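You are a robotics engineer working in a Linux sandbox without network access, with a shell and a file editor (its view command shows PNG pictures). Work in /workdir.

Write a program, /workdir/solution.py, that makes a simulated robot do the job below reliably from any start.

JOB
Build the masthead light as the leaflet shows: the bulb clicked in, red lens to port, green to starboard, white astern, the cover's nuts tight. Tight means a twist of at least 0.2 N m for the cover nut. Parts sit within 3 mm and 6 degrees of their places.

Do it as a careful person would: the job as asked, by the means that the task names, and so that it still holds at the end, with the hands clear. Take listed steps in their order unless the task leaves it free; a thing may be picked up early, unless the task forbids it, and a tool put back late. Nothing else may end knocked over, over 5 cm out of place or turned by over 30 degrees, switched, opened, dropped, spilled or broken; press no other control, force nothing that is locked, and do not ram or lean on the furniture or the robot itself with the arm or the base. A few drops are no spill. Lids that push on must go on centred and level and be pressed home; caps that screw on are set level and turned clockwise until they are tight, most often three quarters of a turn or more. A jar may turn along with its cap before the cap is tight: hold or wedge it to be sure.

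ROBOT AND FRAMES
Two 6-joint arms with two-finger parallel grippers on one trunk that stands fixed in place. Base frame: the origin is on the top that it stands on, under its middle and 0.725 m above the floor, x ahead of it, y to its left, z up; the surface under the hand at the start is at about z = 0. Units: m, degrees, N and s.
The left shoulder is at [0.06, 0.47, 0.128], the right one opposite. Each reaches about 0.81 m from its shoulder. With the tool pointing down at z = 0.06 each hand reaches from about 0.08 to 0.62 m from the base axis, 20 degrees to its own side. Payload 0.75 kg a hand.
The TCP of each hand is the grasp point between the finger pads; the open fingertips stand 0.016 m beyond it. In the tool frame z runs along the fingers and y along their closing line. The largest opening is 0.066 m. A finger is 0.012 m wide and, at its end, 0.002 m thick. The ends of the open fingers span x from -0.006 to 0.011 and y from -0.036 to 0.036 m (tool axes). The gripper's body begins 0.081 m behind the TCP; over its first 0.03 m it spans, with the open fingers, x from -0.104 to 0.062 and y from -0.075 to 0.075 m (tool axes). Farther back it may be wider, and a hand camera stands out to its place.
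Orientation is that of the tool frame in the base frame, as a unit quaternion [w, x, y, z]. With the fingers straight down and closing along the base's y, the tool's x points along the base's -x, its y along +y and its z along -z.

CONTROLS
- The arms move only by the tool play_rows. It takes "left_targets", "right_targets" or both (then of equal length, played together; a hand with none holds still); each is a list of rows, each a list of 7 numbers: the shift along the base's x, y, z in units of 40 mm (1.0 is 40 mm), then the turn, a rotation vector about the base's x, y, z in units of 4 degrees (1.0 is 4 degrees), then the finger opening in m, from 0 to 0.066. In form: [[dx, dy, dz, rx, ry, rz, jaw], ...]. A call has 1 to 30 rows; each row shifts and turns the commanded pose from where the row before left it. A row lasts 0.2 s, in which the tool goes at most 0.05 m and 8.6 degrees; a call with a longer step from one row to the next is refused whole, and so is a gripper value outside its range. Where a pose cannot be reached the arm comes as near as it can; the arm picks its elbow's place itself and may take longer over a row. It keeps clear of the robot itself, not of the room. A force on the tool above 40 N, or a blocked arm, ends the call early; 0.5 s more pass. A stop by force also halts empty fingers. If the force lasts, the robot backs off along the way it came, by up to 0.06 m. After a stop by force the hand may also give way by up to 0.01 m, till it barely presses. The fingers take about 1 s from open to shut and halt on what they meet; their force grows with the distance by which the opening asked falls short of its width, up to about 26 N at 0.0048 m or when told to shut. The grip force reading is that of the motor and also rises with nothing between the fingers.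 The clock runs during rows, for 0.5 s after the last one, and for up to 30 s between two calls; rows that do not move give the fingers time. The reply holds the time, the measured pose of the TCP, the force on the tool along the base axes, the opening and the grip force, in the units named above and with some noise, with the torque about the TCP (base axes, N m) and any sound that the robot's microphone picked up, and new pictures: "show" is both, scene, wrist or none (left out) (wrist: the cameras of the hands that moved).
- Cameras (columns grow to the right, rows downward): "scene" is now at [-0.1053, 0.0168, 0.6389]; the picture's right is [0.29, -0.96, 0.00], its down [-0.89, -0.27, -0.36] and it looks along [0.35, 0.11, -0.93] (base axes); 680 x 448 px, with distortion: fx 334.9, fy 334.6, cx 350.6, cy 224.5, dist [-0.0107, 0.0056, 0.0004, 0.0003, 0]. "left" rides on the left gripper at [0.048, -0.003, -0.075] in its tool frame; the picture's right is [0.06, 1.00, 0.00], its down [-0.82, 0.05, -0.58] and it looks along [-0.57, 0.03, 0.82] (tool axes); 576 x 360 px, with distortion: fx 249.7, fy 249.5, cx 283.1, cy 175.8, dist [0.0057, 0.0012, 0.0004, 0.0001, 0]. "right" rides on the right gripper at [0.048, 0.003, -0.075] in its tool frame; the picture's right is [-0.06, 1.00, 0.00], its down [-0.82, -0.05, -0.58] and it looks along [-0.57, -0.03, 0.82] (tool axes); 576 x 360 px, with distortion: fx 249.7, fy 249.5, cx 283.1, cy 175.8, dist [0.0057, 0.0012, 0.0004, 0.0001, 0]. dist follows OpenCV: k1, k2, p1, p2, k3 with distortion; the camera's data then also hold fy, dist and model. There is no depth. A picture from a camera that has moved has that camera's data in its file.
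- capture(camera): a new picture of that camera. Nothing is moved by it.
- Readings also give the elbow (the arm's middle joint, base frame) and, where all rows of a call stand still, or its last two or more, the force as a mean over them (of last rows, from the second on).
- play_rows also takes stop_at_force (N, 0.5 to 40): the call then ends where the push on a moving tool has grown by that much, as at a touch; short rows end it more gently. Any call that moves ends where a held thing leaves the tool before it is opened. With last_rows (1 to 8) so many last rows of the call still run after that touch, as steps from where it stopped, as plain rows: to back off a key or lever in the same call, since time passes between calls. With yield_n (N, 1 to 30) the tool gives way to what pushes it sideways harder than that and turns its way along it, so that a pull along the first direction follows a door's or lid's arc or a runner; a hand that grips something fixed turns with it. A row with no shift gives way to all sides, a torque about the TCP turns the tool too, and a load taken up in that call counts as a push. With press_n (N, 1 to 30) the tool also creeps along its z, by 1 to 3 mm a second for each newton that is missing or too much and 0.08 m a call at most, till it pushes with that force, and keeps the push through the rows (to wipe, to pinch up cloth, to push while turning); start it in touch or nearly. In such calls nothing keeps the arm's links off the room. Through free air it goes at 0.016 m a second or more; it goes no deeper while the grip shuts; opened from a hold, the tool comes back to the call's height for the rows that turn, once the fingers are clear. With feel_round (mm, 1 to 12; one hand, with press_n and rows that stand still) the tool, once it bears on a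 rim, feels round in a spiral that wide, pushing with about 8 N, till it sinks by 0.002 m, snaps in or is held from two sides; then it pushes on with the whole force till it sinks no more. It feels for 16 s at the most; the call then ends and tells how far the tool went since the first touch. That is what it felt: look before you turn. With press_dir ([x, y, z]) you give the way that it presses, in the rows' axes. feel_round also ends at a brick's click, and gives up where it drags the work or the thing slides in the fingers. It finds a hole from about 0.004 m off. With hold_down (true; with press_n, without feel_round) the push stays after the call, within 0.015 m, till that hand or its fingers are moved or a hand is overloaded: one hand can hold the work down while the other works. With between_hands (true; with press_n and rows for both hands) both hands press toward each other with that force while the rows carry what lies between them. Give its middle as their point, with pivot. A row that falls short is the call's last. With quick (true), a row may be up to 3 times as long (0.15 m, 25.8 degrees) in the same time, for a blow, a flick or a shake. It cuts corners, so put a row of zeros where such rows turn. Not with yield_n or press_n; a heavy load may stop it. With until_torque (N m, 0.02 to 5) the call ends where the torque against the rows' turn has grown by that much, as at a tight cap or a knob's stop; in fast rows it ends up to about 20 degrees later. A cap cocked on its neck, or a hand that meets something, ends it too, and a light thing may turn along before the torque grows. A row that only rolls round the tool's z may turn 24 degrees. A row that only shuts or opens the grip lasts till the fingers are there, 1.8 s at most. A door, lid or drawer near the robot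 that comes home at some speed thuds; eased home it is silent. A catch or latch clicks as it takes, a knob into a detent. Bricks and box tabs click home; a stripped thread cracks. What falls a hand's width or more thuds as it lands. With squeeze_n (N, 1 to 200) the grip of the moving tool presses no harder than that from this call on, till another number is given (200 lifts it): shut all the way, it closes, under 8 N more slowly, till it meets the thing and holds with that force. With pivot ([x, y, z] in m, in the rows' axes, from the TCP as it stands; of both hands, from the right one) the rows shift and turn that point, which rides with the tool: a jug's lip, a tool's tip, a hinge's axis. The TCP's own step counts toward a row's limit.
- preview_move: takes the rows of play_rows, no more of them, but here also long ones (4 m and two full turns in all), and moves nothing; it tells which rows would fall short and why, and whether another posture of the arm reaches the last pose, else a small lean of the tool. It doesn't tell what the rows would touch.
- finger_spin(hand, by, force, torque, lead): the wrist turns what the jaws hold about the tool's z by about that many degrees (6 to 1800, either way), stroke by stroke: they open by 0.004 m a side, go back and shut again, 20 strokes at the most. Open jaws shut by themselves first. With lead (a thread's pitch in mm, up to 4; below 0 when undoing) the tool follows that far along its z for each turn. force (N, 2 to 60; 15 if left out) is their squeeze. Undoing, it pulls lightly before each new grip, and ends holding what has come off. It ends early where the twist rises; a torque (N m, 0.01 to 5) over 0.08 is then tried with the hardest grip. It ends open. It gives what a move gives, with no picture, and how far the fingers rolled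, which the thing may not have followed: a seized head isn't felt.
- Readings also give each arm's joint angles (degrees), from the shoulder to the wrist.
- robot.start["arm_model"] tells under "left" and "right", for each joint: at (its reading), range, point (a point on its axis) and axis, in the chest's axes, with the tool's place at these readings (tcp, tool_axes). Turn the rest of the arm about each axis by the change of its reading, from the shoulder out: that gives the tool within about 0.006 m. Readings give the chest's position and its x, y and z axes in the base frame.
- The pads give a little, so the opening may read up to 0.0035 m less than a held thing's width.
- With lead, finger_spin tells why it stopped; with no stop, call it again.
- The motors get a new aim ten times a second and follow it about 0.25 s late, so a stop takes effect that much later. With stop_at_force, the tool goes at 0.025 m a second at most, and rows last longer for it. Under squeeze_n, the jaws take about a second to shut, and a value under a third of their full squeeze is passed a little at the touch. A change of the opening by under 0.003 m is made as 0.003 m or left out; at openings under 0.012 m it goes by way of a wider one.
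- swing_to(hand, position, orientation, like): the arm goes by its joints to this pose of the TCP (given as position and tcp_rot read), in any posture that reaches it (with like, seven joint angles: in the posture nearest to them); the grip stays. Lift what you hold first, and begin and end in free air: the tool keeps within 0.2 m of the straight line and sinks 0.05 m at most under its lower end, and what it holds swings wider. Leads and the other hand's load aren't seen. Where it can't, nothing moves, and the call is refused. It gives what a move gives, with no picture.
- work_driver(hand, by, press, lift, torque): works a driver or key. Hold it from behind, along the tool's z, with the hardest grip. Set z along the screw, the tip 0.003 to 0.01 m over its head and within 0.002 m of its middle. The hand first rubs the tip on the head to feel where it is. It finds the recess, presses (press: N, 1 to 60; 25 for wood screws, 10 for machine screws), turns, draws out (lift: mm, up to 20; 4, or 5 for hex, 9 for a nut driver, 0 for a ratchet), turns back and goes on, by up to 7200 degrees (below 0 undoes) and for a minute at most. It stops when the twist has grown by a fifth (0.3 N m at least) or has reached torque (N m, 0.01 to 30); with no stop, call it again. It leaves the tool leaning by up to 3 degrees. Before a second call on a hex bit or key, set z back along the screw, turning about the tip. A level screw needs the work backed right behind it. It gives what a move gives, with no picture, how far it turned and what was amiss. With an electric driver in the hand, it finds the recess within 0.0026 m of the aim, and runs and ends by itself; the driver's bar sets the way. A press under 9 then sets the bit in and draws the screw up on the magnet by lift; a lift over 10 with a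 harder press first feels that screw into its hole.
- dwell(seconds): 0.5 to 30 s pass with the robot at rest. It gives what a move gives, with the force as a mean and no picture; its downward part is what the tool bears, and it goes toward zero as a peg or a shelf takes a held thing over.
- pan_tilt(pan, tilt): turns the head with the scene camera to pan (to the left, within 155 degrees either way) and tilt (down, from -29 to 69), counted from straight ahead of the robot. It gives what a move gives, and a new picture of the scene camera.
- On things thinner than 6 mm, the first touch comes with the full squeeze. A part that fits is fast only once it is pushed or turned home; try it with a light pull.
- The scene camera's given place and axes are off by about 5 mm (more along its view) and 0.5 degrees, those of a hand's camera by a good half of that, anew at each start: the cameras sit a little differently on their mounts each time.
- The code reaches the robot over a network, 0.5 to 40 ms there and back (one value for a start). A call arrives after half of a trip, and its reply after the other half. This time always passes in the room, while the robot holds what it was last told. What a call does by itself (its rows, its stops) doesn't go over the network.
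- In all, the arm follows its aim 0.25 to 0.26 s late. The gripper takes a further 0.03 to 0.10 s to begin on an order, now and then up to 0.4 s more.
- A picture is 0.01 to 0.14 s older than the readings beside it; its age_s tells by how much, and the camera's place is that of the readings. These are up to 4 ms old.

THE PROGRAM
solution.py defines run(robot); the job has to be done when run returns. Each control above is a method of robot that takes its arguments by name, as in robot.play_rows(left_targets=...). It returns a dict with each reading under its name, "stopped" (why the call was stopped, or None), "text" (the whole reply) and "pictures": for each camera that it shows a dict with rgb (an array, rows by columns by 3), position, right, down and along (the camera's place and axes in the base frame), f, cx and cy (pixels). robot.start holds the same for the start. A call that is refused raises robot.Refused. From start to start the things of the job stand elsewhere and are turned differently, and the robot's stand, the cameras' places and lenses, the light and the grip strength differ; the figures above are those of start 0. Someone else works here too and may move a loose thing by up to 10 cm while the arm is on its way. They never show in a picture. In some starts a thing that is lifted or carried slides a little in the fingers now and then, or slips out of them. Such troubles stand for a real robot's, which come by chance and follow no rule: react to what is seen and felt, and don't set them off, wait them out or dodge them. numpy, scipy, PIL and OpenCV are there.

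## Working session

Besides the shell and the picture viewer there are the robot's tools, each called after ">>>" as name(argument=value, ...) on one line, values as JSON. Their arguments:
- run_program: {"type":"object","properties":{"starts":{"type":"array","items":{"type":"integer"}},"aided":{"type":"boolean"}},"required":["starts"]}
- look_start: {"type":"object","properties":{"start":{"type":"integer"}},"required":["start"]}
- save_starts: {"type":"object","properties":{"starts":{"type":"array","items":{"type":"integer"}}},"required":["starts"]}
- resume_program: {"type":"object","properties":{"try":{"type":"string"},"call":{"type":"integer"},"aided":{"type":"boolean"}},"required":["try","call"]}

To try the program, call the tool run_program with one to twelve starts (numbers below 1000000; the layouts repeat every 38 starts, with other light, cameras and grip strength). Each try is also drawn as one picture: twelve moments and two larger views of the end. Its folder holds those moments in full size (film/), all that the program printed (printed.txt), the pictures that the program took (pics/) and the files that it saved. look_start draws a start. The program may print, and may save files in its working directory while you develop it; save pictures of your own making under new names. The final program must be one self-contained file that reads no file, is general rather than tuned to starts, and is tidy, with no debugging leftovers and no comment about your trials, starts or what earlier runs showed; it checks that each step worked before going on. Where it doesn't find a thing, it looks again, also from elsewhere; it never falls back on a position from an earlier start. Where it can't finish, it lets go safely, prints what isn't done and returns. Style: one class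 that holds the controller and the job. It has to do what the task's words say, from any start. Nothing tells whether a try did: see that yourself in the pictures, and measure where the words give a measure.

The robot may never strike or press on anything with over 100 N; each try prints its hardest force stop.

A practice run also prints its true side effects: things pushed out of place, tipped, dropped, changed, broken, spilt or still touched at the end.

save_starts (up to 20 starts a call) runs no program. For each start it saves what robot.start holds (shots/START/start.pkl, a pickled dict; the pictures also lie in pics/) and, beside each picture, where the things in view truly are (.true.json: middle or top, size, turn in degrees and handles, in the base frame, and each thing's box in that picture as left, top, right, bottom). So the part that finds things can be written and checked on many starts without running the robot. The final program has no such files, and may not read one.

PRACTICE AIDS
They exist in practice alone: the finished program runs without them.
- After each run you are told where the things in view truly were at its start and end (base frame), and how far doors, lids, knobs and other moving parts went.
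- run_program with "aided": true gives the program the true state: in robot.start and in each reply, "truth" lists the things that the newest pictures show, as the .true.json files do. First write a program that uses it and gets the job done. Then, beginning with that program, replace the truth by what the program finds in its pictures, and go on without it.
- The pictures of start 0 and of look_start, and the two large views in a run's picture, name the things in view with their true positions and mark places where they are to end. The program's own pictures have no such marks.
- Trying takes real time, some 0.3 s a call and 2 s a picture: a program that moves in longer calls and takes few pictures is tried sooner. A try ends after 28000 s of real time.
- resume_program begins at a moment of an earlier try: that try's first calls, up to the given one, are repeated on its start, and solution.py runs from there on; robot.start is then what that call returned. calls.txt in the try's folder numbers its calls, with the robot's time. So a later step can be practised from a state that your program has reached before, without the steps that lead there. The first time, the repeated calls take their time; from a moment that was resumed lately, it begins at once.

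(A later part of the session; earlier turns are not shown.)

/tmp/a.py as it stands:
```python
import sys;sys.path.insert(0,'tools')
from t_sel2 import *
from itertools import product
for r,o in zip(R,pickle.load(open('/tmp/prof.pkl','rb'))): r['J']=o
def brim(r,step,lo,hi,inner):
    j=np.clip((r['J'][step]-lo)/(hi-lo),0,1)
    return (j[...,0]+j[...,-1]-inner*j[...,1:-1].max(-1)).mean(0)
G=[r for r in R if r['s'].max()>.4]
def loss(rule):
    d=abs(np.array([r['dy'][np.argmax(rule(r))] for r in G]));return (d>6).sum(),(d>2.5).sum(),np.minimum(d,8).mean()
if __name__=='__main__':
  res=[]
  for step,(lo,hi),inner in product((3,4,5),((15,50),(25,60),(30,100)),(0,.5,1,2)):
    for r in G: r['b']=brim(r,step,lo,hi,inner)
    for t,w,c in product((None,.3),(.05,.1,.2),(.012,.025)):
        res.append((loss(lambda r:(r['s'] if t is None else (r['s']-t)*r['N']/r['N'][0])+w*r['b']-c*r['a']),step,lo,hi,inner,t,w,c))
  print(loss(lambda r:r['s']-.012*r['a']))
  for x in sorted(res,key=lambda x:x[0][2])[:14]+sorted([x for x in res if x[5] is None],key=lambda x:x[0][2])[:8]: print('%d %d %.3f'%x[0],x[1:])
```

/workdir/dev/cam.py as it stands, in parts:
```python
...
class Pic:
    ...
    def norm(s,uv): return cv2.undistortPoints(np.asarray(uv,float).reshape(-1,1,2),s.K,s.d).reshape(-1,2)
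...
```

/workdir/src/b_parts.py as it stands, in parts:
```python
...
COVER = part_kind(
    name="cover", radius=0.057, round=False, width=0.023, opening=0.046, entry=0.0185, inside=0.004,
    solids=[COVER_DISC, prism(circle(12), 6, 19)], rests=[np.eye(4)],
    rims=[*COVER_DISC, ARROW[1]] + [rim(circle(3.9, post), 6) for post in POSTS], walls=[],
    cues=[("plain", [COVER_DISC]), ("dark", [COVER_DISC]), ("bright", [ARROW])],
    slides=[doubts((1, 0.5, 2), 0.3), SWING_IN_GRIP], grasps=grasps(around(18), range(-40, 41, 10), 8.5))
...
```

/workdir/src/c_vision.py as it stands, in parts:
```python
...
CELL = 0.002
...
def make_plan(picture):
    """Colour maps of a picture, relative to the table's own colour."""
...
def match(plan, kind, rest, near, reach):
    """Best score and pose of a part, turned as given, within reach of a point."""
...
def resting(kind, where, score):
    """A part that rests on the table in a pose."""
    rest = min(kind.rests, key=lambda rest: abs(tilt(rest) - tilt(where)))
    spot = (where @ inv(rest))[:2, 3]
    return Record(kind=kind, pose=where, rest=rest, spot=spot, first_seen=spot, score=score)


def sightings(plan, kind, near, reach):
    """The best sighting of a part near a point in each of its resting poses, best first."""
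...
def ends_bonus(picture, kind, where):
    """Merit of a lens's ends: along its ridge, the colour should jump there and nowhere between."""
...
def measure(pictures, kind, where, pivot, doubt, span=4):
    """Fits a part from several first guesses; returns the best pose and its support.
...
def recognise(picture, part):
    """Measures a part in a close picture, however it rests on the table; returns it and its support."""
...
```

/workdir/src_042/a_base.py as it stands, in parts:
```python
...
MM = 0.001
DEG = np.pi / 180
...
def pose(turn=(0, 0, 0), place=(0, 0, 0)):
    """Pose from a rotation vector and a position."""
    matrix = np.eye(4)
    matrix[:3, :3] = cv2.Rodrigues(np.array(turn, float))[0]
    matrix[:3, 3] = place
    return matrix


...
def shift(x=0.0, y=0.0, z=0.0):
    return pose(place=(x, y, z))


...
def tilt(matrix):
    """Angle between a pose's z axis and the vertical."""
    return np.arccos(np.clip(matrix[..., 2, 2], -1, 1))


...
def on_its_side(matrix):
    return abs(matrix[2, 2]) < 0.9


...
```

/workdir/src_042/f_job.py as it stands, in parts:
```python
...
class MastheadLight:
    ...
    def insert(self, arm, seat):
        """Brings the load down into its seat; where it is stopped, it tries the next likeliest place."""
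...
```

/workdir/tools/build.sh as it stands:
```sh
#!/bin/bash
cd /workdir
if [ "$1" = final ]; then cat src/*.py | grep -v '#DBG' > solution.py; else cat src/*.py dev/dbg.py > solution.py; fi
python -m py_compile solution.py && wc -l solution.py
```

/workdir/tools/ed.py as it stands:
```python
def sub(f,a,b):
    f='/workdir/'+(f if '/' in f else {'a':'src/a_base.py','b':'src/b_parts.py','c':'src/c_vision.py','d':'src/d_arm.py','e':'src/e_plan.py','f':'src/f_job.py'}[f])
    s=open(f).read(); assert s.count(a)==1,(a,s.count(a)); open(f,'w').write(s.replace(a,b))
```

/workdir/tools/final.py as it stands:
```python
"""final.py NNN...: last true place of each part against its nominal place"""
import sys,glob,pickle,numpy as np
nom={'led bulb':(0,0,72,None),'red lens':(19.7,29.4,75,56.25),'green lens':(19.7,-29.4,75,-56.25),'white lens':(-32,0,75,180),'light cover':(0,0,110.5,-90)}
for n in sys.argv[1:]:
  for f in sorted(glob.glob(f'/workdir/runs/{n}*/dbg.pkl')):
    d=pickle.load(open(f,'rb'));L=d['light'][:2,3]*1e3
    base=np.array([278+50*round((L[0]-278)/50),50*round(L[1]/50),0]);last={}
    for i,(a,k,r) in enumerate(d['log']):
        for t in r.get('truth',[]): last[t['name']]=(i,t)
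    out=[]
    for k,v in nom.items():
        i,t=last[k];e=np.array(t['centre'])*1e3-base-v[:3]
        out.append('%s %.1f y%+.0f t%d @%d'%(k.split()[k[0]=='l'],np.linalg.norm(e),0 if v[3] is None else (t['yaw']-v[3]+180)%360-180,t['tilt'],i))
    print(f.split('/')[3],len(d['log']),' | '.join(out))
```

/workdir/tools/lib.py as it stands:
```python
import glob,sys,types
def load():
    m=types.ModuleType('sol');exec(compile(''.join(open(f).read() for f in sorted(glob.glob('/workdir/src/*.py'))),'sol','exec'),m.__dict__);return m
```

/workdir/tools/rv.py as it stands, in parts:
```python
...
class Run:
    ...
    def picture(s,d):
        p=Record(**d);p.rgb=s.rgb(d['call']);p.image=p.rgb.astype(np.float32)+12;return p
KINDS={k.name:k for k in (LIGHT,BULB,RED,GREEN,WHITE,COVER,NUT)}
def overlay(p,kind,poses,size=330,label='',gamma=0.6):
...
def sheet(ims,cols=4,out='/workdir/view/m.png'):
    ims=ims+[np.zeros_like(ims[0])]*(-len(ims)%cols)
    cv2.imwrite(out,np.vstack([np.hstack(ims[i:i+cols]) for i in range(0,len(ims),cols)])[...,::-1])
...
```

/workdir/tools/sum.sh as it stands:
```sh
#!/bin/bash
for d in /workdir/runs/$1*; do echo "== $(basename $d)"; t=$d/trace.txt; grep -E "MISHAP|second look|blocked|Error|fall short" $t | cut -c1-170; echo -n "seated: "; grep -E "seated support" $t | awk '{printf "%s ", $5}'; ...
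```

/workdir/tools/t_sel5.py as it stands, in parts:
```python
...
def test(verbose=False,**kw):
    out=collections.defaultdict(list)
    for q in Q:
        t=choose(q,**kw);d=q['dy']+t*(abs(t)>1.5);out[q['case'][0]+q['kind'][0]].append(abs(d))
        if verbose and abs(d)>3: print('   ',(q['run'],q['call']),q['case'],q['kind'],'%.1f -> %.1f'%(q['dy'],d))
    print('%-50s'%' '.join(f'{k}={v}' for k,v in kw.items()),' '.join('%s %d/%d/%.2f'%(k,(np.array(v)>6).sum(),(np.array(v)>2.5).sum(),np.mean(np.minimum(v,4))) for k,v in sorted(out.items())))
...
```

>>> run_program(starts=[133,157,158,159,160,161,162,163], aided=true)

```text
start 133: the program ran to its end; ended at 1550 s after 1101 calls; force stops 0; side effects: none; picture: runs/043_start133/film.png
truly, at the start (base frame, m): red lens middle [0.179, 0.392, 0.025], turned -177.0 degrees; green lens middle [0.335, 0.246, 0.025], turned 39.0 degrees; white lens middle [0.203, 0.207, 0.025], turned 77.0 degrees; light cover middle [0.129, 0.101, 0.01], turned 104.0 degrees; led bulb middle [0.293, 0.323, 0.022], turned 6.0 degrees; cover nut middle [0.382, 0.134, 0.012], turned -35.0 degrees; cover nut middle [0.164, -0.068, 0.012], turned -143.0 degrees; cover nut middle [0.084, -0.089, 0.012], turned -20.0 degrees; bulb block middle [0.328, 0.42, 0.007], turned -90.0 degrees; leaflet middle [0.545, -0.62, 0.133], turned -90.0 degrees; catch pot middle [0.278, -0.58, 0.043], turned -90.0 degrees; liner cup middle [0.198, -0.42, 0.033], turned -90.0 degrees; leaflet middle [0.542, 0.154, 0.133], turned -90.0 degrees; pot lid middle [0.363, -0.78, 0.017], turned -90.0 degrees
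truly, at the end (base frame, m): red lens middle [0.299, 0.129, 0.075], turned 56.0 degrees; white lens middle [0.246, 0.098, 0.075], turned -180.0 degrees; light cover middle [0.278, 0.101, 0.11], turned -91.0 degrees; cover nut middle [0.262, 0.139, 0.118], turned -30.0 degrees; cover nut middle [0.262, 0.061, 0.118], turned 139.0 degrees; cover nut middle [0.321, 0.1, 0.118], turned 92.0 degrees; liner cup middle [0.198, -0.42, 0.033], turned -90.0 degrees; bulb block middle [0.328, 0.42, 0.007], turned -90.0 degrees; catch pot middle [0.278, -0.58, 0.043], turned -90.0 degrees; leaflet middle [0.545, -0.62, 0.133], turned -90.0 degrees; pot lid middle [0.363, -0.78, 0.017], turned -90.0 degrees; rim seal middle [0.198, -0.78, 0.007], turned -90.0 degrees; leaflet middle [0.542, 0.154, 0.133], turned -90.0 degrees
Trying to fit the cover: the cover is not where it was seen.
The masthead light is built.

start 157: the program ran to its end; ended at 1581 s after 1083 calls; force stops 0; side effects: none; picture: runs/043_start157/film.png
truly, at the start (base frame, m): red lens middle [0.268, 0.363, 0.025], turned 96.0 degrees; green lens middle [0.382, 0.21, 0.025], turned -115.0 degrees; white lens middle [0.373, 0.294, 0.025], turned 129.0 degrees; light cover middle [0.184, 0.127, 0.01], turned 20.0 degrees; led bulb middle [0.217, 0.245, 0.022], turned -109.0 degrees; cover nut middle [0.488, -0.121, 0.012], turned 147.0 degrees; cover nut middle [0.3, -0.122, 0.012], turned 124.0 degrees; cover nut middle [0.232, -0.059, 0.012], turned -79.0 degrees; liner cup middle [0.298, -0.42, 0.033], turned -90.0 degrees; bulb block middle [0.428, 0.42, 0.007], turned -90.0 degrees; catch pot middle [0.378, -0.58, 0.043], turned -90.0 degrees; leaflet middle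 [0.645, -0.62, 0.133], turned -90.0 degrees; rim seal middle [0.298, -0.78, 0.007], turned -90.0 degrees
truly, at the end (base frame, m): white lens middle [0.345, 0.099, 0.075], turned -179.0 degrees; light cover middle [0.378, 0.099, 0.11], turned -90.0 degrees; cover nut middle [0.362, 0.139, 0.118], turned 104.0 degrees; cover nut middle [0.362, 0.061, 0.118], turned 40.0 degrees; cover nut middle [0.42, 0.1, 0.118], turned 150.0 degrees; liner cup middle [0.298, -0.42, 0.033], turned -90.0 degrees; catch pot middle [0.378, -0.58, 0.043], turned -90.0 degrees; bulb block middle [0.428, 0.42, 0.007], turned -90.0 degrees; rim seal middle [0.298, -0.78, 0.007], turned -90.0 degrees; leaflet middle [0.645, -0.62, 0.133], turned -90.0 degrees; pot lid middle [0.463, -0.78, 0.017], turned -90.0 degrees
Trying to fit the nut: the nut is not where it was seen.
Trying to fit the nut: stopped in row 4 (left hand): the held thing left the tool; the commanded pose is now the measured one.
The masthead light is built.

start 158: the program ran to its end; ended at 1440 s after 1050 calls; force stops 0; side effects: none; picture: runs/043_start158/film.png
truly, at the start (base frame, m): red lens middle [0.133, 0.084, 0.025], turned -174.0 degrees; green lens middle [0.165, 0.268, 0.025], turned -134.0 degrees; white lens middle [0.264, 0.209, 0.025], turned 46.0 degrees; light cover middle [0.395, -0.229, 0.01], turned -139.0 degrees; led bulb middle [0.271, 0.369, 0.022], turned -177.0 degrees; cover nut middle [0.372, -0.09, 0.012], turned 100.0 degrees; cover nut middle [0.278, -0.115, 0.012], turned 46.0 degrees; cover nut middle [0.255, -0.338, 0.012], turned 177.0 degrees; liner cup middle [0.248, -0.47, 0.033], turned -90.0 degrees; catch pot middle [0.328, -0.63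, 0.043], turned -90.0 degrees; bulb block middle [0.295, 0.396, 0.007], turned -53.0 degrees; leaflet middle [0.58, 0.115, 0.133], turned -91.0 degrees; leaflet middle [0.595, -0.67, 0.133], turned -90.0 degrees
truly, at the end (base frame, m): red lens middle [0.348, 0.08, 0.075], turned 55.0 degrees; white lens middle [0.296, 0.049, 0.075], turned 180.0 degrees; light cover middle [0.328, 0.049, 0.11], turned -90.0 degrees; cover nut middle [0.312, 0.011, 0.118], turned 16.0 degrees; cover nut middle [0.312, 0.089, 0.118], turned -2.0 degrees; cover nut middle [0.371, 0.05, 0.118], turned 159.0 degrees; liner cup middle [0.248, -0.47, 0.033], turned -90.0 degrees; bulb block middle [0.295, 0.396, 0.007], turned -53.0 degrees; catch pot middle [0.328, -0.63, 0.043], turned -90.0 degrees; leaflet middle [0.595, -0.67, 0.133], turned -90.0 degrees
The masthead light is built.

start 159: the program ran to its end; ended at 1289 s after 929 calls; force stops 0; side effects: none; picture: runs/043_start159/film.png
truly, at the start (base frame, m): red lens middle [0.204, 0.512, 0.025], turned -22.0 degrees; green lens middle [0.348, 0.296, 0.025], turned 152.0 degrees; white lens middle [0.203, 0.084, 0.025], turned -162.0 degrees; light cover middle [0.291, -0.074, 0.01], turned 3.0 degrees; led bulb middle [0.165, 0.305, 0.022], turned 118.0 degrees; cover nut middle [0.351, 0.194, 0.012], turned -176.0 degrees; cover nut middle [0.518, -0.139, 0.012], turned -16.0 degrees; cover nut middle [0.193, 0.01, 0.012], turned 85.0 degrees; liner cup middle [0.248, -0.42, 0.033], turned -90.0 degrees; catch pot middle [0.328, -0.58, 0.043], turned -90.0 degrees; bulb block middle [0.378, 0.42, 0.007], turned -90.0 degrees; leaflet middle [0.595, -0.62, 0.133], turned -90.0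 degrees; rim seal middle [0.248, -0.78, 0.007], turned -90.0 degrees
truly, at the end (base frame, m): red lens middle [0.349, 0.129, 0.075], turned 56.0 degrees; white lens middle [0.297, 0.1, 0.075], turned -180.0 degrees; light cover middle [0.328, 0.1, 0.11], turned -90.0 degrees; cover nut middle [0.312, 0.139, 0.118], turned -15.0 degrees; cover nut middle [0.312, 0.061, 0.118], turned -127.0 degrees; cover nut middle [0.371, 0.1, 0.118], turned 10.0 degrees; liner cup middle [0.248, -0.42, 0.033], turned -90.0 degrees; catch pot middle [0.328, -0.58, 0.043], turned -90.0 degrees; bulb block middle [0.378, 0.42, 0.007], turned -90.0 degrees; leaflet middle [0.595, -0.62, 0.133], turned -90.0 degrees; rim seal middle [0.248, -0.78, 0.007], turned -90.0 degrees; pot lid middle [0.413, -0.78, 0.017], turned -90.0 degrees
The masthead light is built.

start 160: the program ran to its end; ended at 1454 s after 1029 calls; force stops 0; side effects: none; picture: runs/043_start160/film.png
truly, at the start (base frame, m): red lens middle [0.097, 0.112, 0.025], turned -52.0 degrees; green lens middle [0.09, 0.225, 0.025], turned 6.0 degrees; white lens middle [0.287, 0.314, 0.025], turned 43.0 degrees; light cover middle [0.378, -0.064, 0.01], turned 38.0 degrees; led bulb middle [0.454, 0.336, 0.022], turned -127.0 degrees; cover nut middle [0.335, -0.22, 0.012], turned 57.0 degrees; cover nut middle [0.205, 0.007, 0.012], turned 10.0 degrees; cover nut middle [0.266, 0.175, 0.012], turned -68.0 degrees; bulb block middle [0.428, 0.42, 0.007], turned -90.0 degrees; liner cup middle [0.298, -0.42, 0.033], turned -90.0 degrees; catch pot middle [0.378, -0.58, 0.043], turned -90.0 degrees; leaflet middle [0.645, -0.62, 0.133], turned -90.0 degrees; rim seal middle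 [0.298, -0.78, 0.007], turned -90.0 degrees
truly, at the end (base frame, m): red lens middle [0.398, 0.129, 0.075], turned 56.0 degrees; white lens middle [0.347, 0.099, 0.075], turned 180.0 degrees; light cover middle [0.378, 0.1, 0.11], turned -90.0 degrees; cover nut middle [0.362, 0.139, 0.118], turned -123.0 degrees; cover nut middle [0.421, 0.1, 0.118], turned 133.0 degrees; cover nut middle [0.362, 0.061, 0.118], turned 144.0 degrees; liner cup middle [0.298, -0.42, 0.033], turned -90.0 degrees; catch pot middle [0.378, -0.58, 0.043], turned -90.0 degrees; bulb block middle [0.428, 0.42, 0.007], turned -90.0 degrees; rim seal middle [0.298, -0.78, 0.007], turned -90.0 degrees; leaflet middle [0.645, -0.62, 0.133], turned -90.0 degrees; pot lid middle [0.463, -0.78, 0.017], turned -90.0 degrees
The masthead light is built.

start 161: the program ran to its end; ended at 1443 s after 1010 calls; force stops 0; side effects: none; picture: runs/043_start161/film.png
truly, at the start (base frame, m): red lens middle [0.257, 0.214, 0.025], turned -19.0 degrees; green lens middle [0.364, 0.429, 0.025], turned -177.0 degrees; white lens middle [0.138, 0.199, 0.025], turned 174.0 degrees; light cover middle [0.397, -0.107, 0.01], turned 1.0 degrees; led bulb middle [0.353, 0.231, 0.01], turned 14.0 degrees; cover nut middle [0.207, 0.178, 0.012], turned 2.0 degrees; cover nut middle [0.185, 0.083, 0.012], turned 23.0 degrees; cover nut middle [0.182, 0.016, 0.012], turned 143.0 degrees; bulb block middle [0.428, 0.42, 0.007], turned -90.0 degrees; liner cup middle [0.298, -0.42, 0.033], turned -90.0 degrees; catch pot middle [0.378, -0.58, 0.043], turned -90.0 degrees; leaflet middle [0.645, -0.62, 0.133], turned -90.0 degrees; rim seal middle [0.298, -0.78, 0.007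], turned -90.0 degrees; leaflet middle [0.641, 0.085, 0.133], turned -93.0 degrees
truly, at the end (base frame, m): white lens middle [0.346, 0.099, 0.075], turned -180.0 degrees; light cover middle [0.378, 0.1, 0.11], turned -90.0 degrees; cover nut middle [0.362, 0.139, 0.118], turned 102.0 degrees; cover nut middle [0.362, 0.061, 0.118], turned 143.0 degrees; cover nut middle [0.42, 0.1, 0.118], turned -90.0 degrees; liner cup middle [0.298, -0.42, 0.033], turned -90.0 degrees; catch pot middle [0.378, -0.58, 0.043], turned -90.0 degrees; bulb block middle [0.428, 0.42, 0.007], turned -90.0 degrees; rim seal middle [0.298, -0.78, 0.007], turned -90.0 degrees; leaflet middle [0.645, -0.62, 0.133], turned -90.0 degrees; pot lid middle [0.463, -0.78, 0.017], turned -90.0 degrees
The masthead light is built.

start 162: the program ran to its end; ended at 1555 s after 1134 calls; force stops 0; side effects: none; picture: runs/043_start162/film.png
truly, at the start (base frame, m): red lens middle [0.146, 0.04, 0.025], turned -172.0 degrees; green lens middle [0.284, 0.352, 0.025], turned -115.0 degrees; white lens middle [0.311, 0.229, 0.025], turned -110.0 degrees; light cover middle [0.129, -0.169, 0.01], turned 4.0 degrees; led bulb middle [0.411, 0.187, 0.022], turned -154.0 degrees; cover nut middle [0.332, -0.145, 0.012], turned -105.0 degrees; cover nut middle [0.357, -0.082, 0.012], turned 99.0 degrees; cover nut middle [0.416, -0.218, 0.012], turned -137.0 degrees; liner cup middle [0.248, -0.47, 0.033], turned -90.0 degrees; catch pot middle [0.328, -0.63, 0.043], turned -90.0 degrees; bulb block middle [0.378, 0.37, 0.007], turned -90.0 degrees; leaflet middle [0.573, 0.126, 0.133], turned -90.0 degrees; leaflet middle [0.595, -0.67, 0.133], turned -90.0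 degrees
truly, at the end (base frame, m): white lens middle [0.297, 0.049, 0.075], turned 180.0 degrees; light cover middle [0.328, 0.05, 0.11], turned -90.0 degrees; cover nut middle [0.312, 0.089, 0.118], turned -152.0 degrees; cover nut middle [0.371, 0.05, 0.118], turned 54.0 degrees; cover nut middle [0.312, 0.011, 0.118], turned -161.0 degrees; liner cup middle [0.248, -0.47, 0.033], turned -90.0 degrees; bulb block middle [0.378, 0.37, 0.007], turned -90.0 degrees; catch pot middle [0.328, -0.63, 0.043], turned -90.0 degrees; leaflet middle [0.595, -0.67, 0.133], turned -90.0 degrees
The masthead light is built.

start 163: the program ran to its end; ended at 1326 s after 932 calls; force stops 0; side effects: none; picture: runs/043_start163/film.png
truly, at the start (base frame, m): red lens middle [0.185, 0.261, 0.025], turned 170.0 degrees; green lens middle [0.516, 0.329, 0.025], turned -80.0 degrees; white lens middle [0.206, 0.377, 0.025], turned -145.0 degrees; light cover middle [0.322, -0.224, 0.01], turned -35.0 degrees; led bulb middle [0.187, 0.133, 0.022], turned -117.0 degrees; cover nut middle [0.137, -0.012, 0.012], turned 0.0 degrees; cover nut middle [0.411, -0.08, 0.012], turned 100.0 degrees; cover nut middle [0.225, -0.011, 0.012], turned 149.0 degrees; liner cup middle [0.248, -0.47, 0.033], turned -90.0 degrees; bulb block middle [0.378, 0.37, 0.007], turned -90.0 degrees; catch pot middle [0.328, -0.63, 0.043], turned -90.0 degrees; leaflet middle [0.595, -0.67, 0.133], turned -90.0 degrees
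truly, at the end (base frame, m): white lens middle [0.296, 0.049, 0.075], turned -180.0 degrees; light cover middle [0.328, 0.049, 0.11], turned -90.0 degrees; cover nut middle [0.371, 0.05, 0.118], turned -177.0 degrees; cover nut middle [0.312, 0.089, 0.118], turned -9.0 degrees; cover nut middle [0.312, 0.011, 0.118], turned 154.0 degrees; liner cup middle [0.248, -0.47, 0.033], turned -90.0 degrees; bulb block middle [0.378, 0.37, 0.007], turned -90.0 degrees; catch pot middle [0.328, -0.63, 0.043], turned -90.0 degrees; leaflet middle [0.595, -0.67, 0.133], turned -90.0 degrees
The masthead light is built.
```

```bash
cd /workdir; python tools/final.py 043; tools/sum.sh 043 | grep -v "fall short" | cut -c1-220 | head -80; cat > tools/yaws.py <<'EOF'
"""lens yaw errors of the accepted measurements in traces"""
import re,glob,sys
for f in sorted(glob.glob(f'/workdir/runs/{sys.argv[1]}_*/trace.txt')):
    kind=None
    for l in open(f):
        m=re.search(r' leg (\w+)',l)
        if m: kind=m[1]
        m=re.search(r'(inspect|load).* y(-?[\d.]+) t[\d.]+\) T \[.*\] y(-?[\d.]+)',l)
        if m and kind in('red','green','white'):
            d=(float(m[2])-float(m[3])+180)%360-180
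            if abs(d)>2.5: print(f.split('/')[-2],l.split()[0],kind,m[1],'%.1f'%d)
EOF
python tools/yaws.py 043
```

```text
043_start133 1101 bulb 0.0 y+0 t0 @581 | red 1.4 y-0 t0 @1100 | green 0.5 y+1 t0 @575 | white 2.0 y+0 t0 @1100 | cover 1.1 y-1 t0 @1100
043_start157 1083 bulb 0.0 y+0 t0 @607 | red 1.4 y-1 t0 @396 | green 1.4 y+1 t0 @607 | white 1.4 y+1 t0 @1082 | cover 1.1 y+0 t0 @1082
043_start158 1050 bulb 0.0 y+0 t0 @411 | red 0.7 y-1 t0 @1049 | green 0.7 y+0 t0 @1049 | white 1.0 y+0 t0 @1049 | cover 1.1 y+0 t0 @1049
043_start159 929 bulb 0.0 y+0 t0 @447 | red 1.4 y-0 t0 @928 | green 1.4 y-1 t0 @462 | white 1.0 y+0 t0 @928 | cover 0.5 y+0 t0 @928
043_start160 1029 bulb 0.0 y+0 t0 @415 | red 0.5 y-0 t0 @1028 | green 0.5 y+0 t0 @415 | white 1.4 y+0 t0 @1028 | cover 0.5 y+0 t0 @1028
043_start161 1010 bulb 0.0 y+0 t0 @412 | red 0.5 y-0 t0 @641 | green 0.5 y-1 t0 @1009 | white 1.0 y+0 t0 @1009 | cover 0.5 y+0 t0 @1009
043_start162 1134 bulb 0.0 y+0 t0 @410 | red 1.4 y-0 t0 @410 | green 0.7 y+0 t0 @765 | white 1.4 y+0 t0 @1133 | cover 0.5 y+0 t0 @1133
043_start163 932 bulb 0.0 y+0 t0 @361 | red 1.4 y-0 t0 @600 | green 0.7 y+0 t0 @605 | white 1.0 y+0 t0 @931 | cover 1.1 y+0 t0 @931
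== 043_start133
 276   393 MISHAP the cover is not where it was seen []
seated: 0.63 0.72 0.87 0.67 0.88 0.91 0.92 0.95  tight: 2 2 2 2 2 2  entries: 8  legs: 10  min inspect: 0.14 cover 0.51 white lens 
== 043_start157
 407   565 MISHAP the nut is not where it was seen []
 430   610 MISHAP stopped in row 4 (left hand): the held thing left the tool; the commanded pose is now the measured one []
 450   640 second look 0.19 0.24 [-1.31  2.59  4.78 -0.86 -5.52 -0.63]
seated: 0.50 0.68 0.75 0.61 0.78 0.33 0.76 0.74 0.74  tight: 2 2 2 2 2 2  entries: 12  legs: 12  min inspect: 0.06 nut 0.45 bulb 
== 043_start158
seated: 0.62 0.73 0.85 0.67 0.80 0.91 0.91 0.95  tight: 2 2 2 2 2 2  entries: 8  legs: 13  min inspect: 0.58 bulb 0.62 white lens 
== 043_start159
seated: 0.64 0.76 0.86 0.62 0.81 0.90 0.94 0.94  tight: 2 2 2 2 2 2  entries: 8  legs: 11  min inspect: 0.62 red lens 0.63 white lens 
== 043_start160
seated: 0.60 0.68 0.81 0.62 0.89 0.90 0.92 0.89  tight: 2 2 2 2 2 2  entries: 8  legs: 11  min inspect: 0.62 bulb 0.64 white lens 
== 043_start161
seated: 0.64 0.61 0.86 0.60 0.88 0.92 0.90 0.85  tight: 2 2 2 2 2 2  entries: 8  legs: 10  min inspect: 0.59 bulb 0.63 bulb 
== 043_start162
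seated: 0.65 0.64 0.85 0.66 0.70 0.87 0.85 0.92  tight: 2 2 2 2 2 2  entries: 8  legs: 13  min inspect: 0.61 bulb 0.66 white lens 
== 043_start163
seated: 0.55 0.73 0.87 0.64 0.71 0.84 0.84 0.92  tight: 2 2 2 2 2 2  entries: 8  legs: 10  min inspect: 0.52 bulb 0.55 white lens 
043_start133 232 white inspect 6.5
043_start157 275 white inspect -36.7
043_start157 282 white inspect -3.0
```

```bash
cd /workdir; awk '$1>=255 && $1<=300' runs/043_start157/trace.txt | grep -v settle | cut -c1-200; python tools/rv.py 043_start157 265 290
```

```text
 262   356 seated support 0.75 [ 0.91 -0.71  0.    0.    0.    1.23] T [399, 70, 75] y-55.0 t0 foot 0.05
 267   364 stock cover [(0.87, 0, [192.0, 126.0])]
 267   364 stock white lens [(0.72, 0, [374.0, 302.0])]
 267   364 stock nut [(0.83, 0, [240.0, -62.0]), (0.8, 0, [310.0, -124.0]), (0.71, 0, [498.0, -122.0])]
 268   364 leg white lens left cost 0.13 grasp (372.3 300.6 44.0 y40.0 t180.0) stop None
 272   381 inspect white lens score 0.76 support 0.52 (373.0 301.6 0.0 y128.1 t0.0) T [373, 294, 25] y129.0 t0 foot 0.0
 275   385 inspect white lens score 0.69 support 0.58 (397.6 310.8 0.0 y92.3 t0.0) T [373, 294, 25] y129.0 t0 foot 0.0
 276   385 leg white lens left cost 0.15 grasp (399.8 310.9 44.0 y-177.7 t180.0) stop None
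 282   397 inspect white lens score 0.77 support 0.62 (374.5 302.6 0.0 y126.0 t0.0) T [373, 294, 25] y129.0 t0 foot 0.0
 283   397 leg white lens left cost 0.14 grasp (372.7 301.3 44.0 y36.0 t180.0) stop None
 289   409 inspect white lens score 0.77 support 0.52 (373.2 301.8 0.0 y128.3 t0.0) T [373, 294, 25] y129.0 t0 foot 0.0
 291   412 inspect white lens score 0.30 support 0.53 (373.3 301.7 0.0 y127.8 t0.0) T [373, 294, 25] y129.0 t0 foot 0.0
 296   420 grip 0.0034 [-0.26  0.02 -1.03 -0.04  0.09 -0.04]
 297   420 load support 0.74 0.74 [-1.03 -0.87 -0.12  0.92  0.67 -2.37] (373.4 302.2 0.1 y130.3 t1.1) T [373, 294, 25] y132.0 t0 foot 0.0
```

View /workdir/view/m.png

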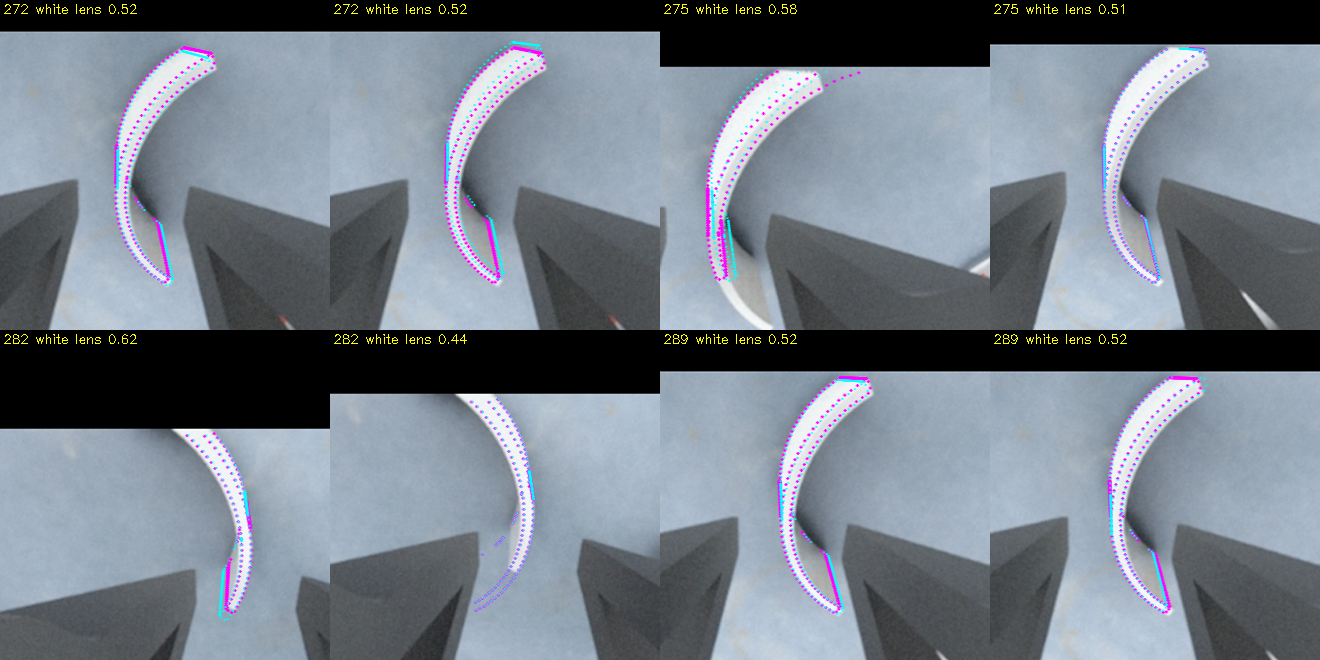

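```bash
cd /workdir; cat > /tmp/e.py <<'EOF'
import sys;sys.path.insert(0,'/workdir/tools')
from ed import sub
sub('c','''    kind, fits = part.kind, []
''','''    kind, plan, fits = part.kind, make_plan(picture), []
''')
sub('c','''    guesses = [guess for guess in sightings(make_plan(picture), kind, part.spot, 0.025) if guess.score > 0.25]
    for guess in sorted(guesses + [resting(kind, part.pose, 0.3)], key=lambda guess: on_its_side(guess.pose)):
''','''    guesses = [guess for guess in sightings(plan, kind, part.spot, 0.025) if guess.score > 0.25]
    unmoved = match(plan, kind, shift(*-part.spot) @ part.pose, part.spot, 2 * CELL)[0]
    guesses.append(resting(kind, part.pose, max(unmoved, 0.3)))
    for guess in sorted(guesses, key=lambda guess: on_its_side(guess.pose)):
''')
sub('b','''round(half_angle / 1.5) + 2) * (half_angle + 1.5) * DEG)''','''round(half_angle / 2) + 2) * (half_angle + 2) * DEG)''')
EOF
python /tmp/e.py; cat > tools/t_rec.py <<'EOF'
"""replays recognise for the inspections of some runs"""
import sys;sys.path.insert(0,'/workdir/tools')
from rv import *
import re
from multiprocessing import Pool
cv2.setNumThreads(1)
def go(nm):
    r=Run(nm);res=[]
    for l in open(r.dir+'/trace.txt'):
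        m=re.match(r' *(\d+) +\d+ inspect (.*) score ([\d.]+) support ([\d.]+) \((\S+) (\S+) \S+ y(\S+) t(\S+)\)',l)
        if not m or not re.search(sys.argv[2],m[2]): continue
        call,k=int(m[1]),KINDS[m[2]];F=[f for f in r.fits if f['call']==call]
        if len(F)>4: continue
        f=F[-1];c=[t for t in f['truth'] if t['name'].endswith(k.name)]
        seen,s=recognise(r.picture(f['pictures'][0]),resting(k,f['where'],.7))
        t=min(c,key=lambda t:norm(t['centre'][:2]-seen.spot)) if c else dict(yaw=0,tilt=0)
        d=lambda y:((y-t['yaw']+180-90*(k is COVER))%360-180)*(not k.round)
        res.append((nm,call,k.name,seen.score,s,d(np.arctan2(seen.pose[1,0],seen.pose[0,0])/DEG),float(m[3]),float(m[4]),d(float(m[7])),norm(seen.pose[:2,3]/MM-(float(m[5]),float(m[6]))),tilt(seen.pose)/DEG-float(m[8])))
    return res
if __name__=='__main__':
    names=[os.path.basename(os.path.dirname(f)) for f in sorted(glob.glob('/workdir/runs/0*/dbg.pkl')) if os.path.basename(os.path.dirname(f))[:3]>=sys.argv[1]]
    res=sum(Pool(2).map(go,names,1),[]);print(len(res))
    ok=lambda sc,s:s>=max(.65-.5*sc,.3)
    for x in res:
        if ok(*x[3:5])!=ok(*x[6:8]) or ok(*x[3:5]) and (max(abs(x[5]),abs(x[8]))>3 or x[9]>1.5 or abs(x[10])>1): print(x[:3],np.array(x[3:]))
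EOF
export OMP_NUM_THREADS=1 OPENBLAS_NUM_THREADS=1; time python tools/t_rec.py 041 .
```

```text
478
('041_start133', 109, 'red lens') [ 0.85  0.64  0.3   0.85  0.63 -3.1   2.15  0.  ]
('041_start133', 241, 'white lens') [ 0.74  0.61  1.32  0.74  0.58 14.    9.37  0.  ]
('041_start133', 255, 'white lens') [ 0.73  0.61  1.19  0.74  0.57 20.2  13.72  0.  ]
('042_start148', 206, 'white lens') [0.68 0.55 1.08 0.63 0.52 2.3  1.91 0.  ]
('042_start148', 254, 'cover') [  0.43   0.65 -96.83   0.43   0.65 -96.8    0.05   0.  ]
('042_start151', 121, 'red lens') [ 0.82  0.5  -0.65  0.82  0.58  5.9   4.7   0.  ]
('042_start151', 123, 'red lens') [ 0.82  0.54 -1.82  0.82  0.61 13.    9.75  0.  ]
('042_start157', 261, 'white lens') [ 0.7   0.45  0.48  0.7   0.55 11.6   8.32  0.  ]
('042_start157', 268, 'white lens') [  0.71   0.5    2.18   0.78   0.56 -23.4   18.62   0.  ]
('043_start133', 228, 'white lens') [ 0.75  0.57 22.14  0.3   0.59  1.4  15.3   0.  ]
('043_start133', 232, 'white lens') [0.64 0.62 1.23 0.64 0.51 6.5  3.54 0.  ]
('043_start157', 275, 'white lens') [  0.71   0.51  -1.05   0.69   0.58 -36.7   26.1    0.  ]
real	8m25.811s
user	15m38.800s
sys	0m14.195s
```

```bash
cd /workdir; cat > /tmp/c.py <<'EOF'
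import sys;sys.path.insert(0,'/workdir/tools')
from rv import *
ims=[]
for nm,call in (('043_start133',228),('043_start133',232),('042_start157',261),('042_start148',254)):
    r=Run(nm)
    for f in r.fits:
        if f['call']==call:
            k=KINDS[f['kind']];p=r.picture(f['pictures'][0]);W,s=measure([p],k,f['where'],f['pivot'],f['doubt'])
            sc=match(make_plan(p),k,shift(*-W[:2,3])@W,W[:2,3],.004)[0]
            ims.append(overlay(p,k,[f['where'],W],label='%s %d s%.2f b%.2f sc%.2f'%(nm[4:],call,s,ends_bonus(p,k,W),sc)))
sheet(ims)
EOF
python /tmp/c.py; awk '$1>=245 && $1<=285' runs/042_start148/trace.txt | grep -v settle | cut -c1-200
```

```text
 249   351 stock cover [(0.89, 0, [134.0, 112.0])]
 249   351 stock nut [(0.77, 0, [428.0, -40.0]), (0.77, 0, [320.0, -180.0]), (0.71, 0, [410.0, -144.0])]
 250   351 leg cover left cost 0.09 grasp (134.0 112.0 24.5 y116.0 t180.0) stop None
 254   362 inspect cover score 0.43 support 0.65 (144.3 145.2 1.4 y1.2 t0.0) T [148, 157, 10] y8.0 t0 foot 0.0
 255   362 leg cover left cost 0.12 grasp (144.3 145.2 25.9 y41.2 t180.0) stop None
 261   371 inspect cover score 0.30 support 0.15 (145.0 136.3 3.1 y1.9 t0.0) T [164, 201, 10] y8.0 t0 foot 0.0
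 261   371 MISHAP the cover is not where it was seen []
 266   381 stock cover [(0.85, 0, [162.0, 196.0])]
 266   381 stock nut [(0.79, 0, [320.0, -180.0]), (0.76, 0, [428.0, -40.0]), (0.7, 0, [410.0, -144.0])]
 267   381 leg cover left cost 0.08 grasp (162.0 196.0 24.5 y114.0 t180.0) stop None
 271   391 inspect cover score 0.89 support 0.93 (162.9 196.3 1.4 y97.8 t0.0) T [164, 201, 10] y8.0 t0 foot 0.0
 274   395 inspect cover score 0.82 support 0.91 (162.6 196.3 0.9 y98.0 t0.0) T [164, 201, 10] y8.0 t0 foot 0.0
 281   404 grip 0.0228 [ 0.06  0.05 -0.47 -0.14  0.29 -0.36]
 282   404 load support 0.91 0.91 [-0.45 -0.25 -0.04  0.03  0.12 -0.01] (162.9 196.4 1.0 y98.0 t0.0) T [164, 201, 10] y8.0 t0 foot 0.0
```

View /workdir/view/m.png

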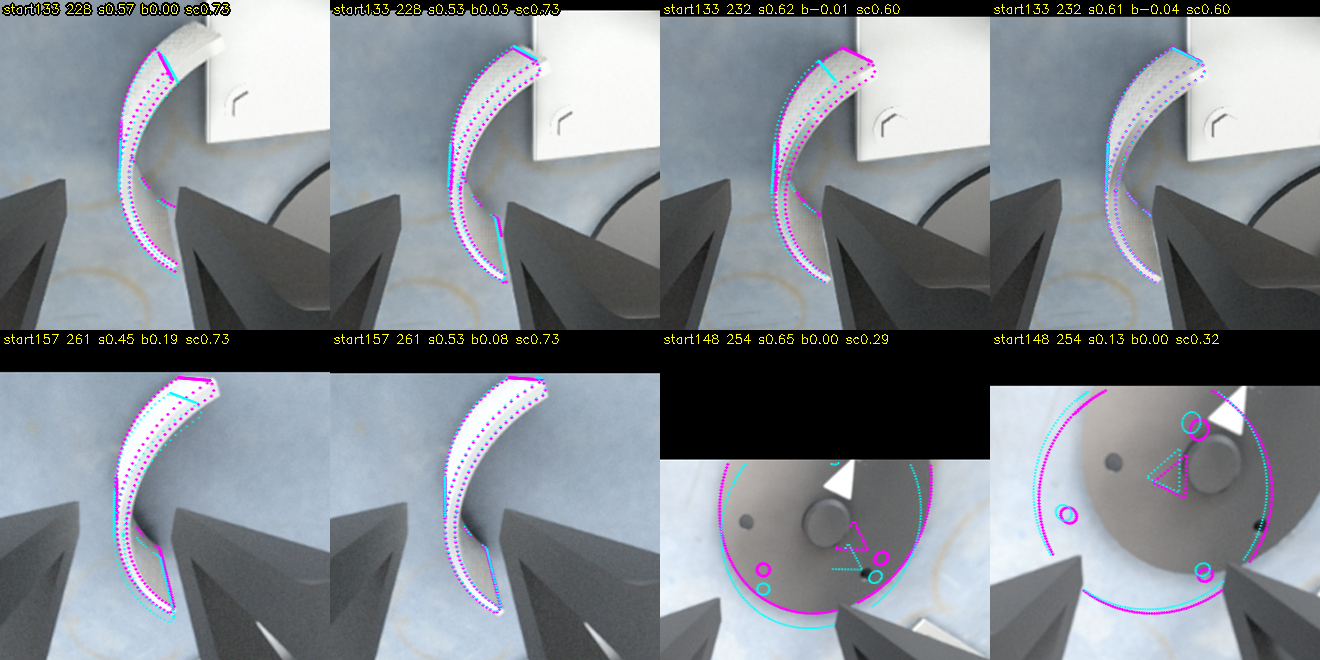

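```bash
cd /workdir; cat > /tmp/b.py <<'EOF'
import sys;sys.path.insert(0,'/tmp')
from a import *
for step in (3,4):
  for w in (.07,.1):
    for v in (0,.2,.35,.5):
        test(f'{step} {w} {v}',lambda r:r['s']+w*brim(r,step,15,50,.07/w)+v*(r['J'][step]>0).mean((0,2))-.018*r['a'])
EOF
python /tmp/b.py
```

```text
3 0.07 0               hg 0/3/0.61 hr 1/8/0.71 hw 2/5/0.81 sg 0/0/0.48 sr 0/0/0.82 sw 0/0/0.92 tg 0/1/0.57 tr 2/5/0.62 tw 6/7/0.87 tilt 0.76
3 0.07 0.2             hg 0/3/0.61 hr 1/8/0.71 hw 3/6/0.83 sg 0/0/0.48 sr 0/0/0.82 sw 0/0/0.92 tg 0/1/0.57 tr 2/5/0.62 tw 5/6/0.86 tilt 0.75
3 0.07 0.35            hg 2/5/0.63 hr 1/8/0.73 hw 4/7/0.85 sg 0/0/0.48 sr 0/0/0.82 sw 0/0/0.92 tg 0/1/0.57 tr 2/5/0.62 tw 4/5/0.85 tilt 0.75
3 0.07 0.5             hg 3/6/0.64 hr 1/9/0.73 hw 5/8/0.86 sg 0/0/0.48 sr 0/0/0.82 sw 0/0/0.90 tg 0/1/0.57 tr 2/5/0.62 tw 4/5/0.85 tilt 0.75
3 0.1 0                hg 0/2/0.59 hr 1/8/0.70 hw 2/5/0.81 sg 0/0/0.48 sr 0/0/0.82 sw 0/0/0.92 tg 0/1/0.57 tr 2/5/0.62 tw 5/6/0.86 tilt 0.76
3 0.1 0.2              hg 0/3/0.61 hr 1/8/0.70 hw 3/6/0.83 sg 0/0/0.48 sr 0/0/0.82 sw 0/0/0.92 tg 0/1/0.57 tr 2/5/0.63 tw 5/6/0.86 tilt 0.75
3 0.1 0.35             hg 2/5/0.63 hr 1/8/0.72 hw 4/7/0.85 sg 0/0/0.48 sr 0/0/0.82 sw 0/0/0.92 tg 0/1/0.57 tr 2/5/0.63 tw 4/5/0.85 tilt 0.76
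3 0.1 0.5              hg 4/7/0.66 hr 1/9/0.73 hw 5/8/0.86 sg 0/0/0.48 sr 0/0/0.82 sw 0/0/0.90 tg 0/1/0.57 tr 3/5/0.63 tw 4/5/0.85 tilt 0.75
4 0.07 0               hg 1/4/0.62 hr 1/8/0.71 hw 3/7/0.84 sg 0/0/0.48 sr 0/0/0.82 sw 0/0/0.97 tg 0/1/0.56 tr 2/5/0.63 tw 8/9/0.89 tilt 0.76
4 0.07 0.2             hg 1/5/0.64 hr 1/8/0.72 hw 3/7/0.85 sg 0/0/0.48 sr 0/0/0.82 sw 0/0/0.98 tg 0/1/0.56 tr 2/5/0.63 tw 6/7/0.87 tilt 0.75
4 0.07 0.35            hg 1/5/0.64 hr 1/8/0.73 hw 2/6/0.84 sg 0/0/0.48 sr 0/0/0.82 sw 0/0/0.96 tg 0/1/0.56 tr 2/5/0.63 tw 5/6/0.85 tilt 0.75
4 0.07 0.5             hg 5/8/0.69 hr 1/11/0.77 hw 3/7/0.85 sg 0/0/0.48 sr 0/0/0.82 sw 0/0/0.96 tg 0/1/0.56 tr 3/5/0.63 tw 4/6/0.85 tilt 0.75
4 0.1 0                hg 1/4/0.62 hr 1/8/0.71 hw 3/7/0.84 sg 0/0/0.48 sr 0/0/0.82 sw 0/0/0.97 tg 0/1/0.56 tr 2/5/0.62 tw 7/8/0.87 tilt 0.76
4 0.1 0.2              hg 1/5/0.64 hr 1/8/0.72 hw 3/7/0.85 sg 0/0/0.48 sr 0/0/0.82 sw 0/0/0.98 tg 0/1/0.56 tr 3/5/0.63 tw 5/6/0.85 tilt 0.75
4 0.1 0.35             hg 1/5/0.64 hr 1/8/0.73 hw 2/6/0.84 sg 0/0/0.48 sr 0/0/0.82 sw 0/0/0.96 tg 0/1/0.56 tr 3/5/0.63 tw 5/6/0.85 tilt 0.75
4 0.1 0.5              hg 5/8/0.69 hr 1/11/0.77 hw 3/7/0.85 sg 0/0/0.48 sr 0/0/0.82 sw 0/0/0.96 tg 0/1/0.56 tr 3/5/0.63 tw 3/5/0.84 tilt 0.75
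```

```bash
cd /workdir; cat > /tmp/e.py <<'EOF'
import sys;sys.path.insert(0,'/workdir/tools')
from ed import sub
sub('b','''round(half_angle / 2) + 2) * (half_angle + 2) * DEG)''','''round(half_angle / 1.5) + 2) * (half_angle + 1.5) * DEG)''')
EOF
python /tmp/e.py; export OMP_NUM_THREADS=1 OPENBLAS_NUM_THREADS=1; time python tools/t_rec.py 041 lens; tools/build.sh
```

```text
176
('041_start133', 109, 'red lens') [ 0.85  0.64  0.3   0.85  0.63 -3.1   2.15  0.  ]
('041_start133', 241, 'white lens') [ 0.74  0.61  1.32  0.74  0.58 14.    9.37  0.  ]
('041_start133', 255, 'white lens') [ 0.73  0.61  1.19  0.74  0.57 20.2  13.72  0.  ]
('042_start148', 206, 'white lens') [0.68 0.55 1.08 0.63 0.52 2.3  1.91 0.  ]
('042_start151', 121, 'red lens') [ 0.82  0.5  -0.65  0.82  0.58  5.9   4.7   0.  ]
('042_start151', 123, 'red lens') [ 0.82  0.57 -1.36  0.82  0.61 13.   10.    0.  ]
('042_start157', 261, 'white lens') [ 0.72  0.53 -0.81  0.7   0.55 11.6   9.18  0.  ]
('042_start157', 268, 'white lens') [  0.71   0.5    2.17   0.78   0.56 -23.4   18.61   0.  ]
('043_start133', 232, 'white lens') [0.6  0.61 1.49 0.64 0.51 6.5  3.46 0.  ]
('043_start157', 275, 'white lens') [  0.71   0.51  -1.05   0.69   0.58 -36.7   26.1    0.  ]
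1531 solution.py
real	2m45.803s
user	5m18.483s
sys	0m4.828s
```

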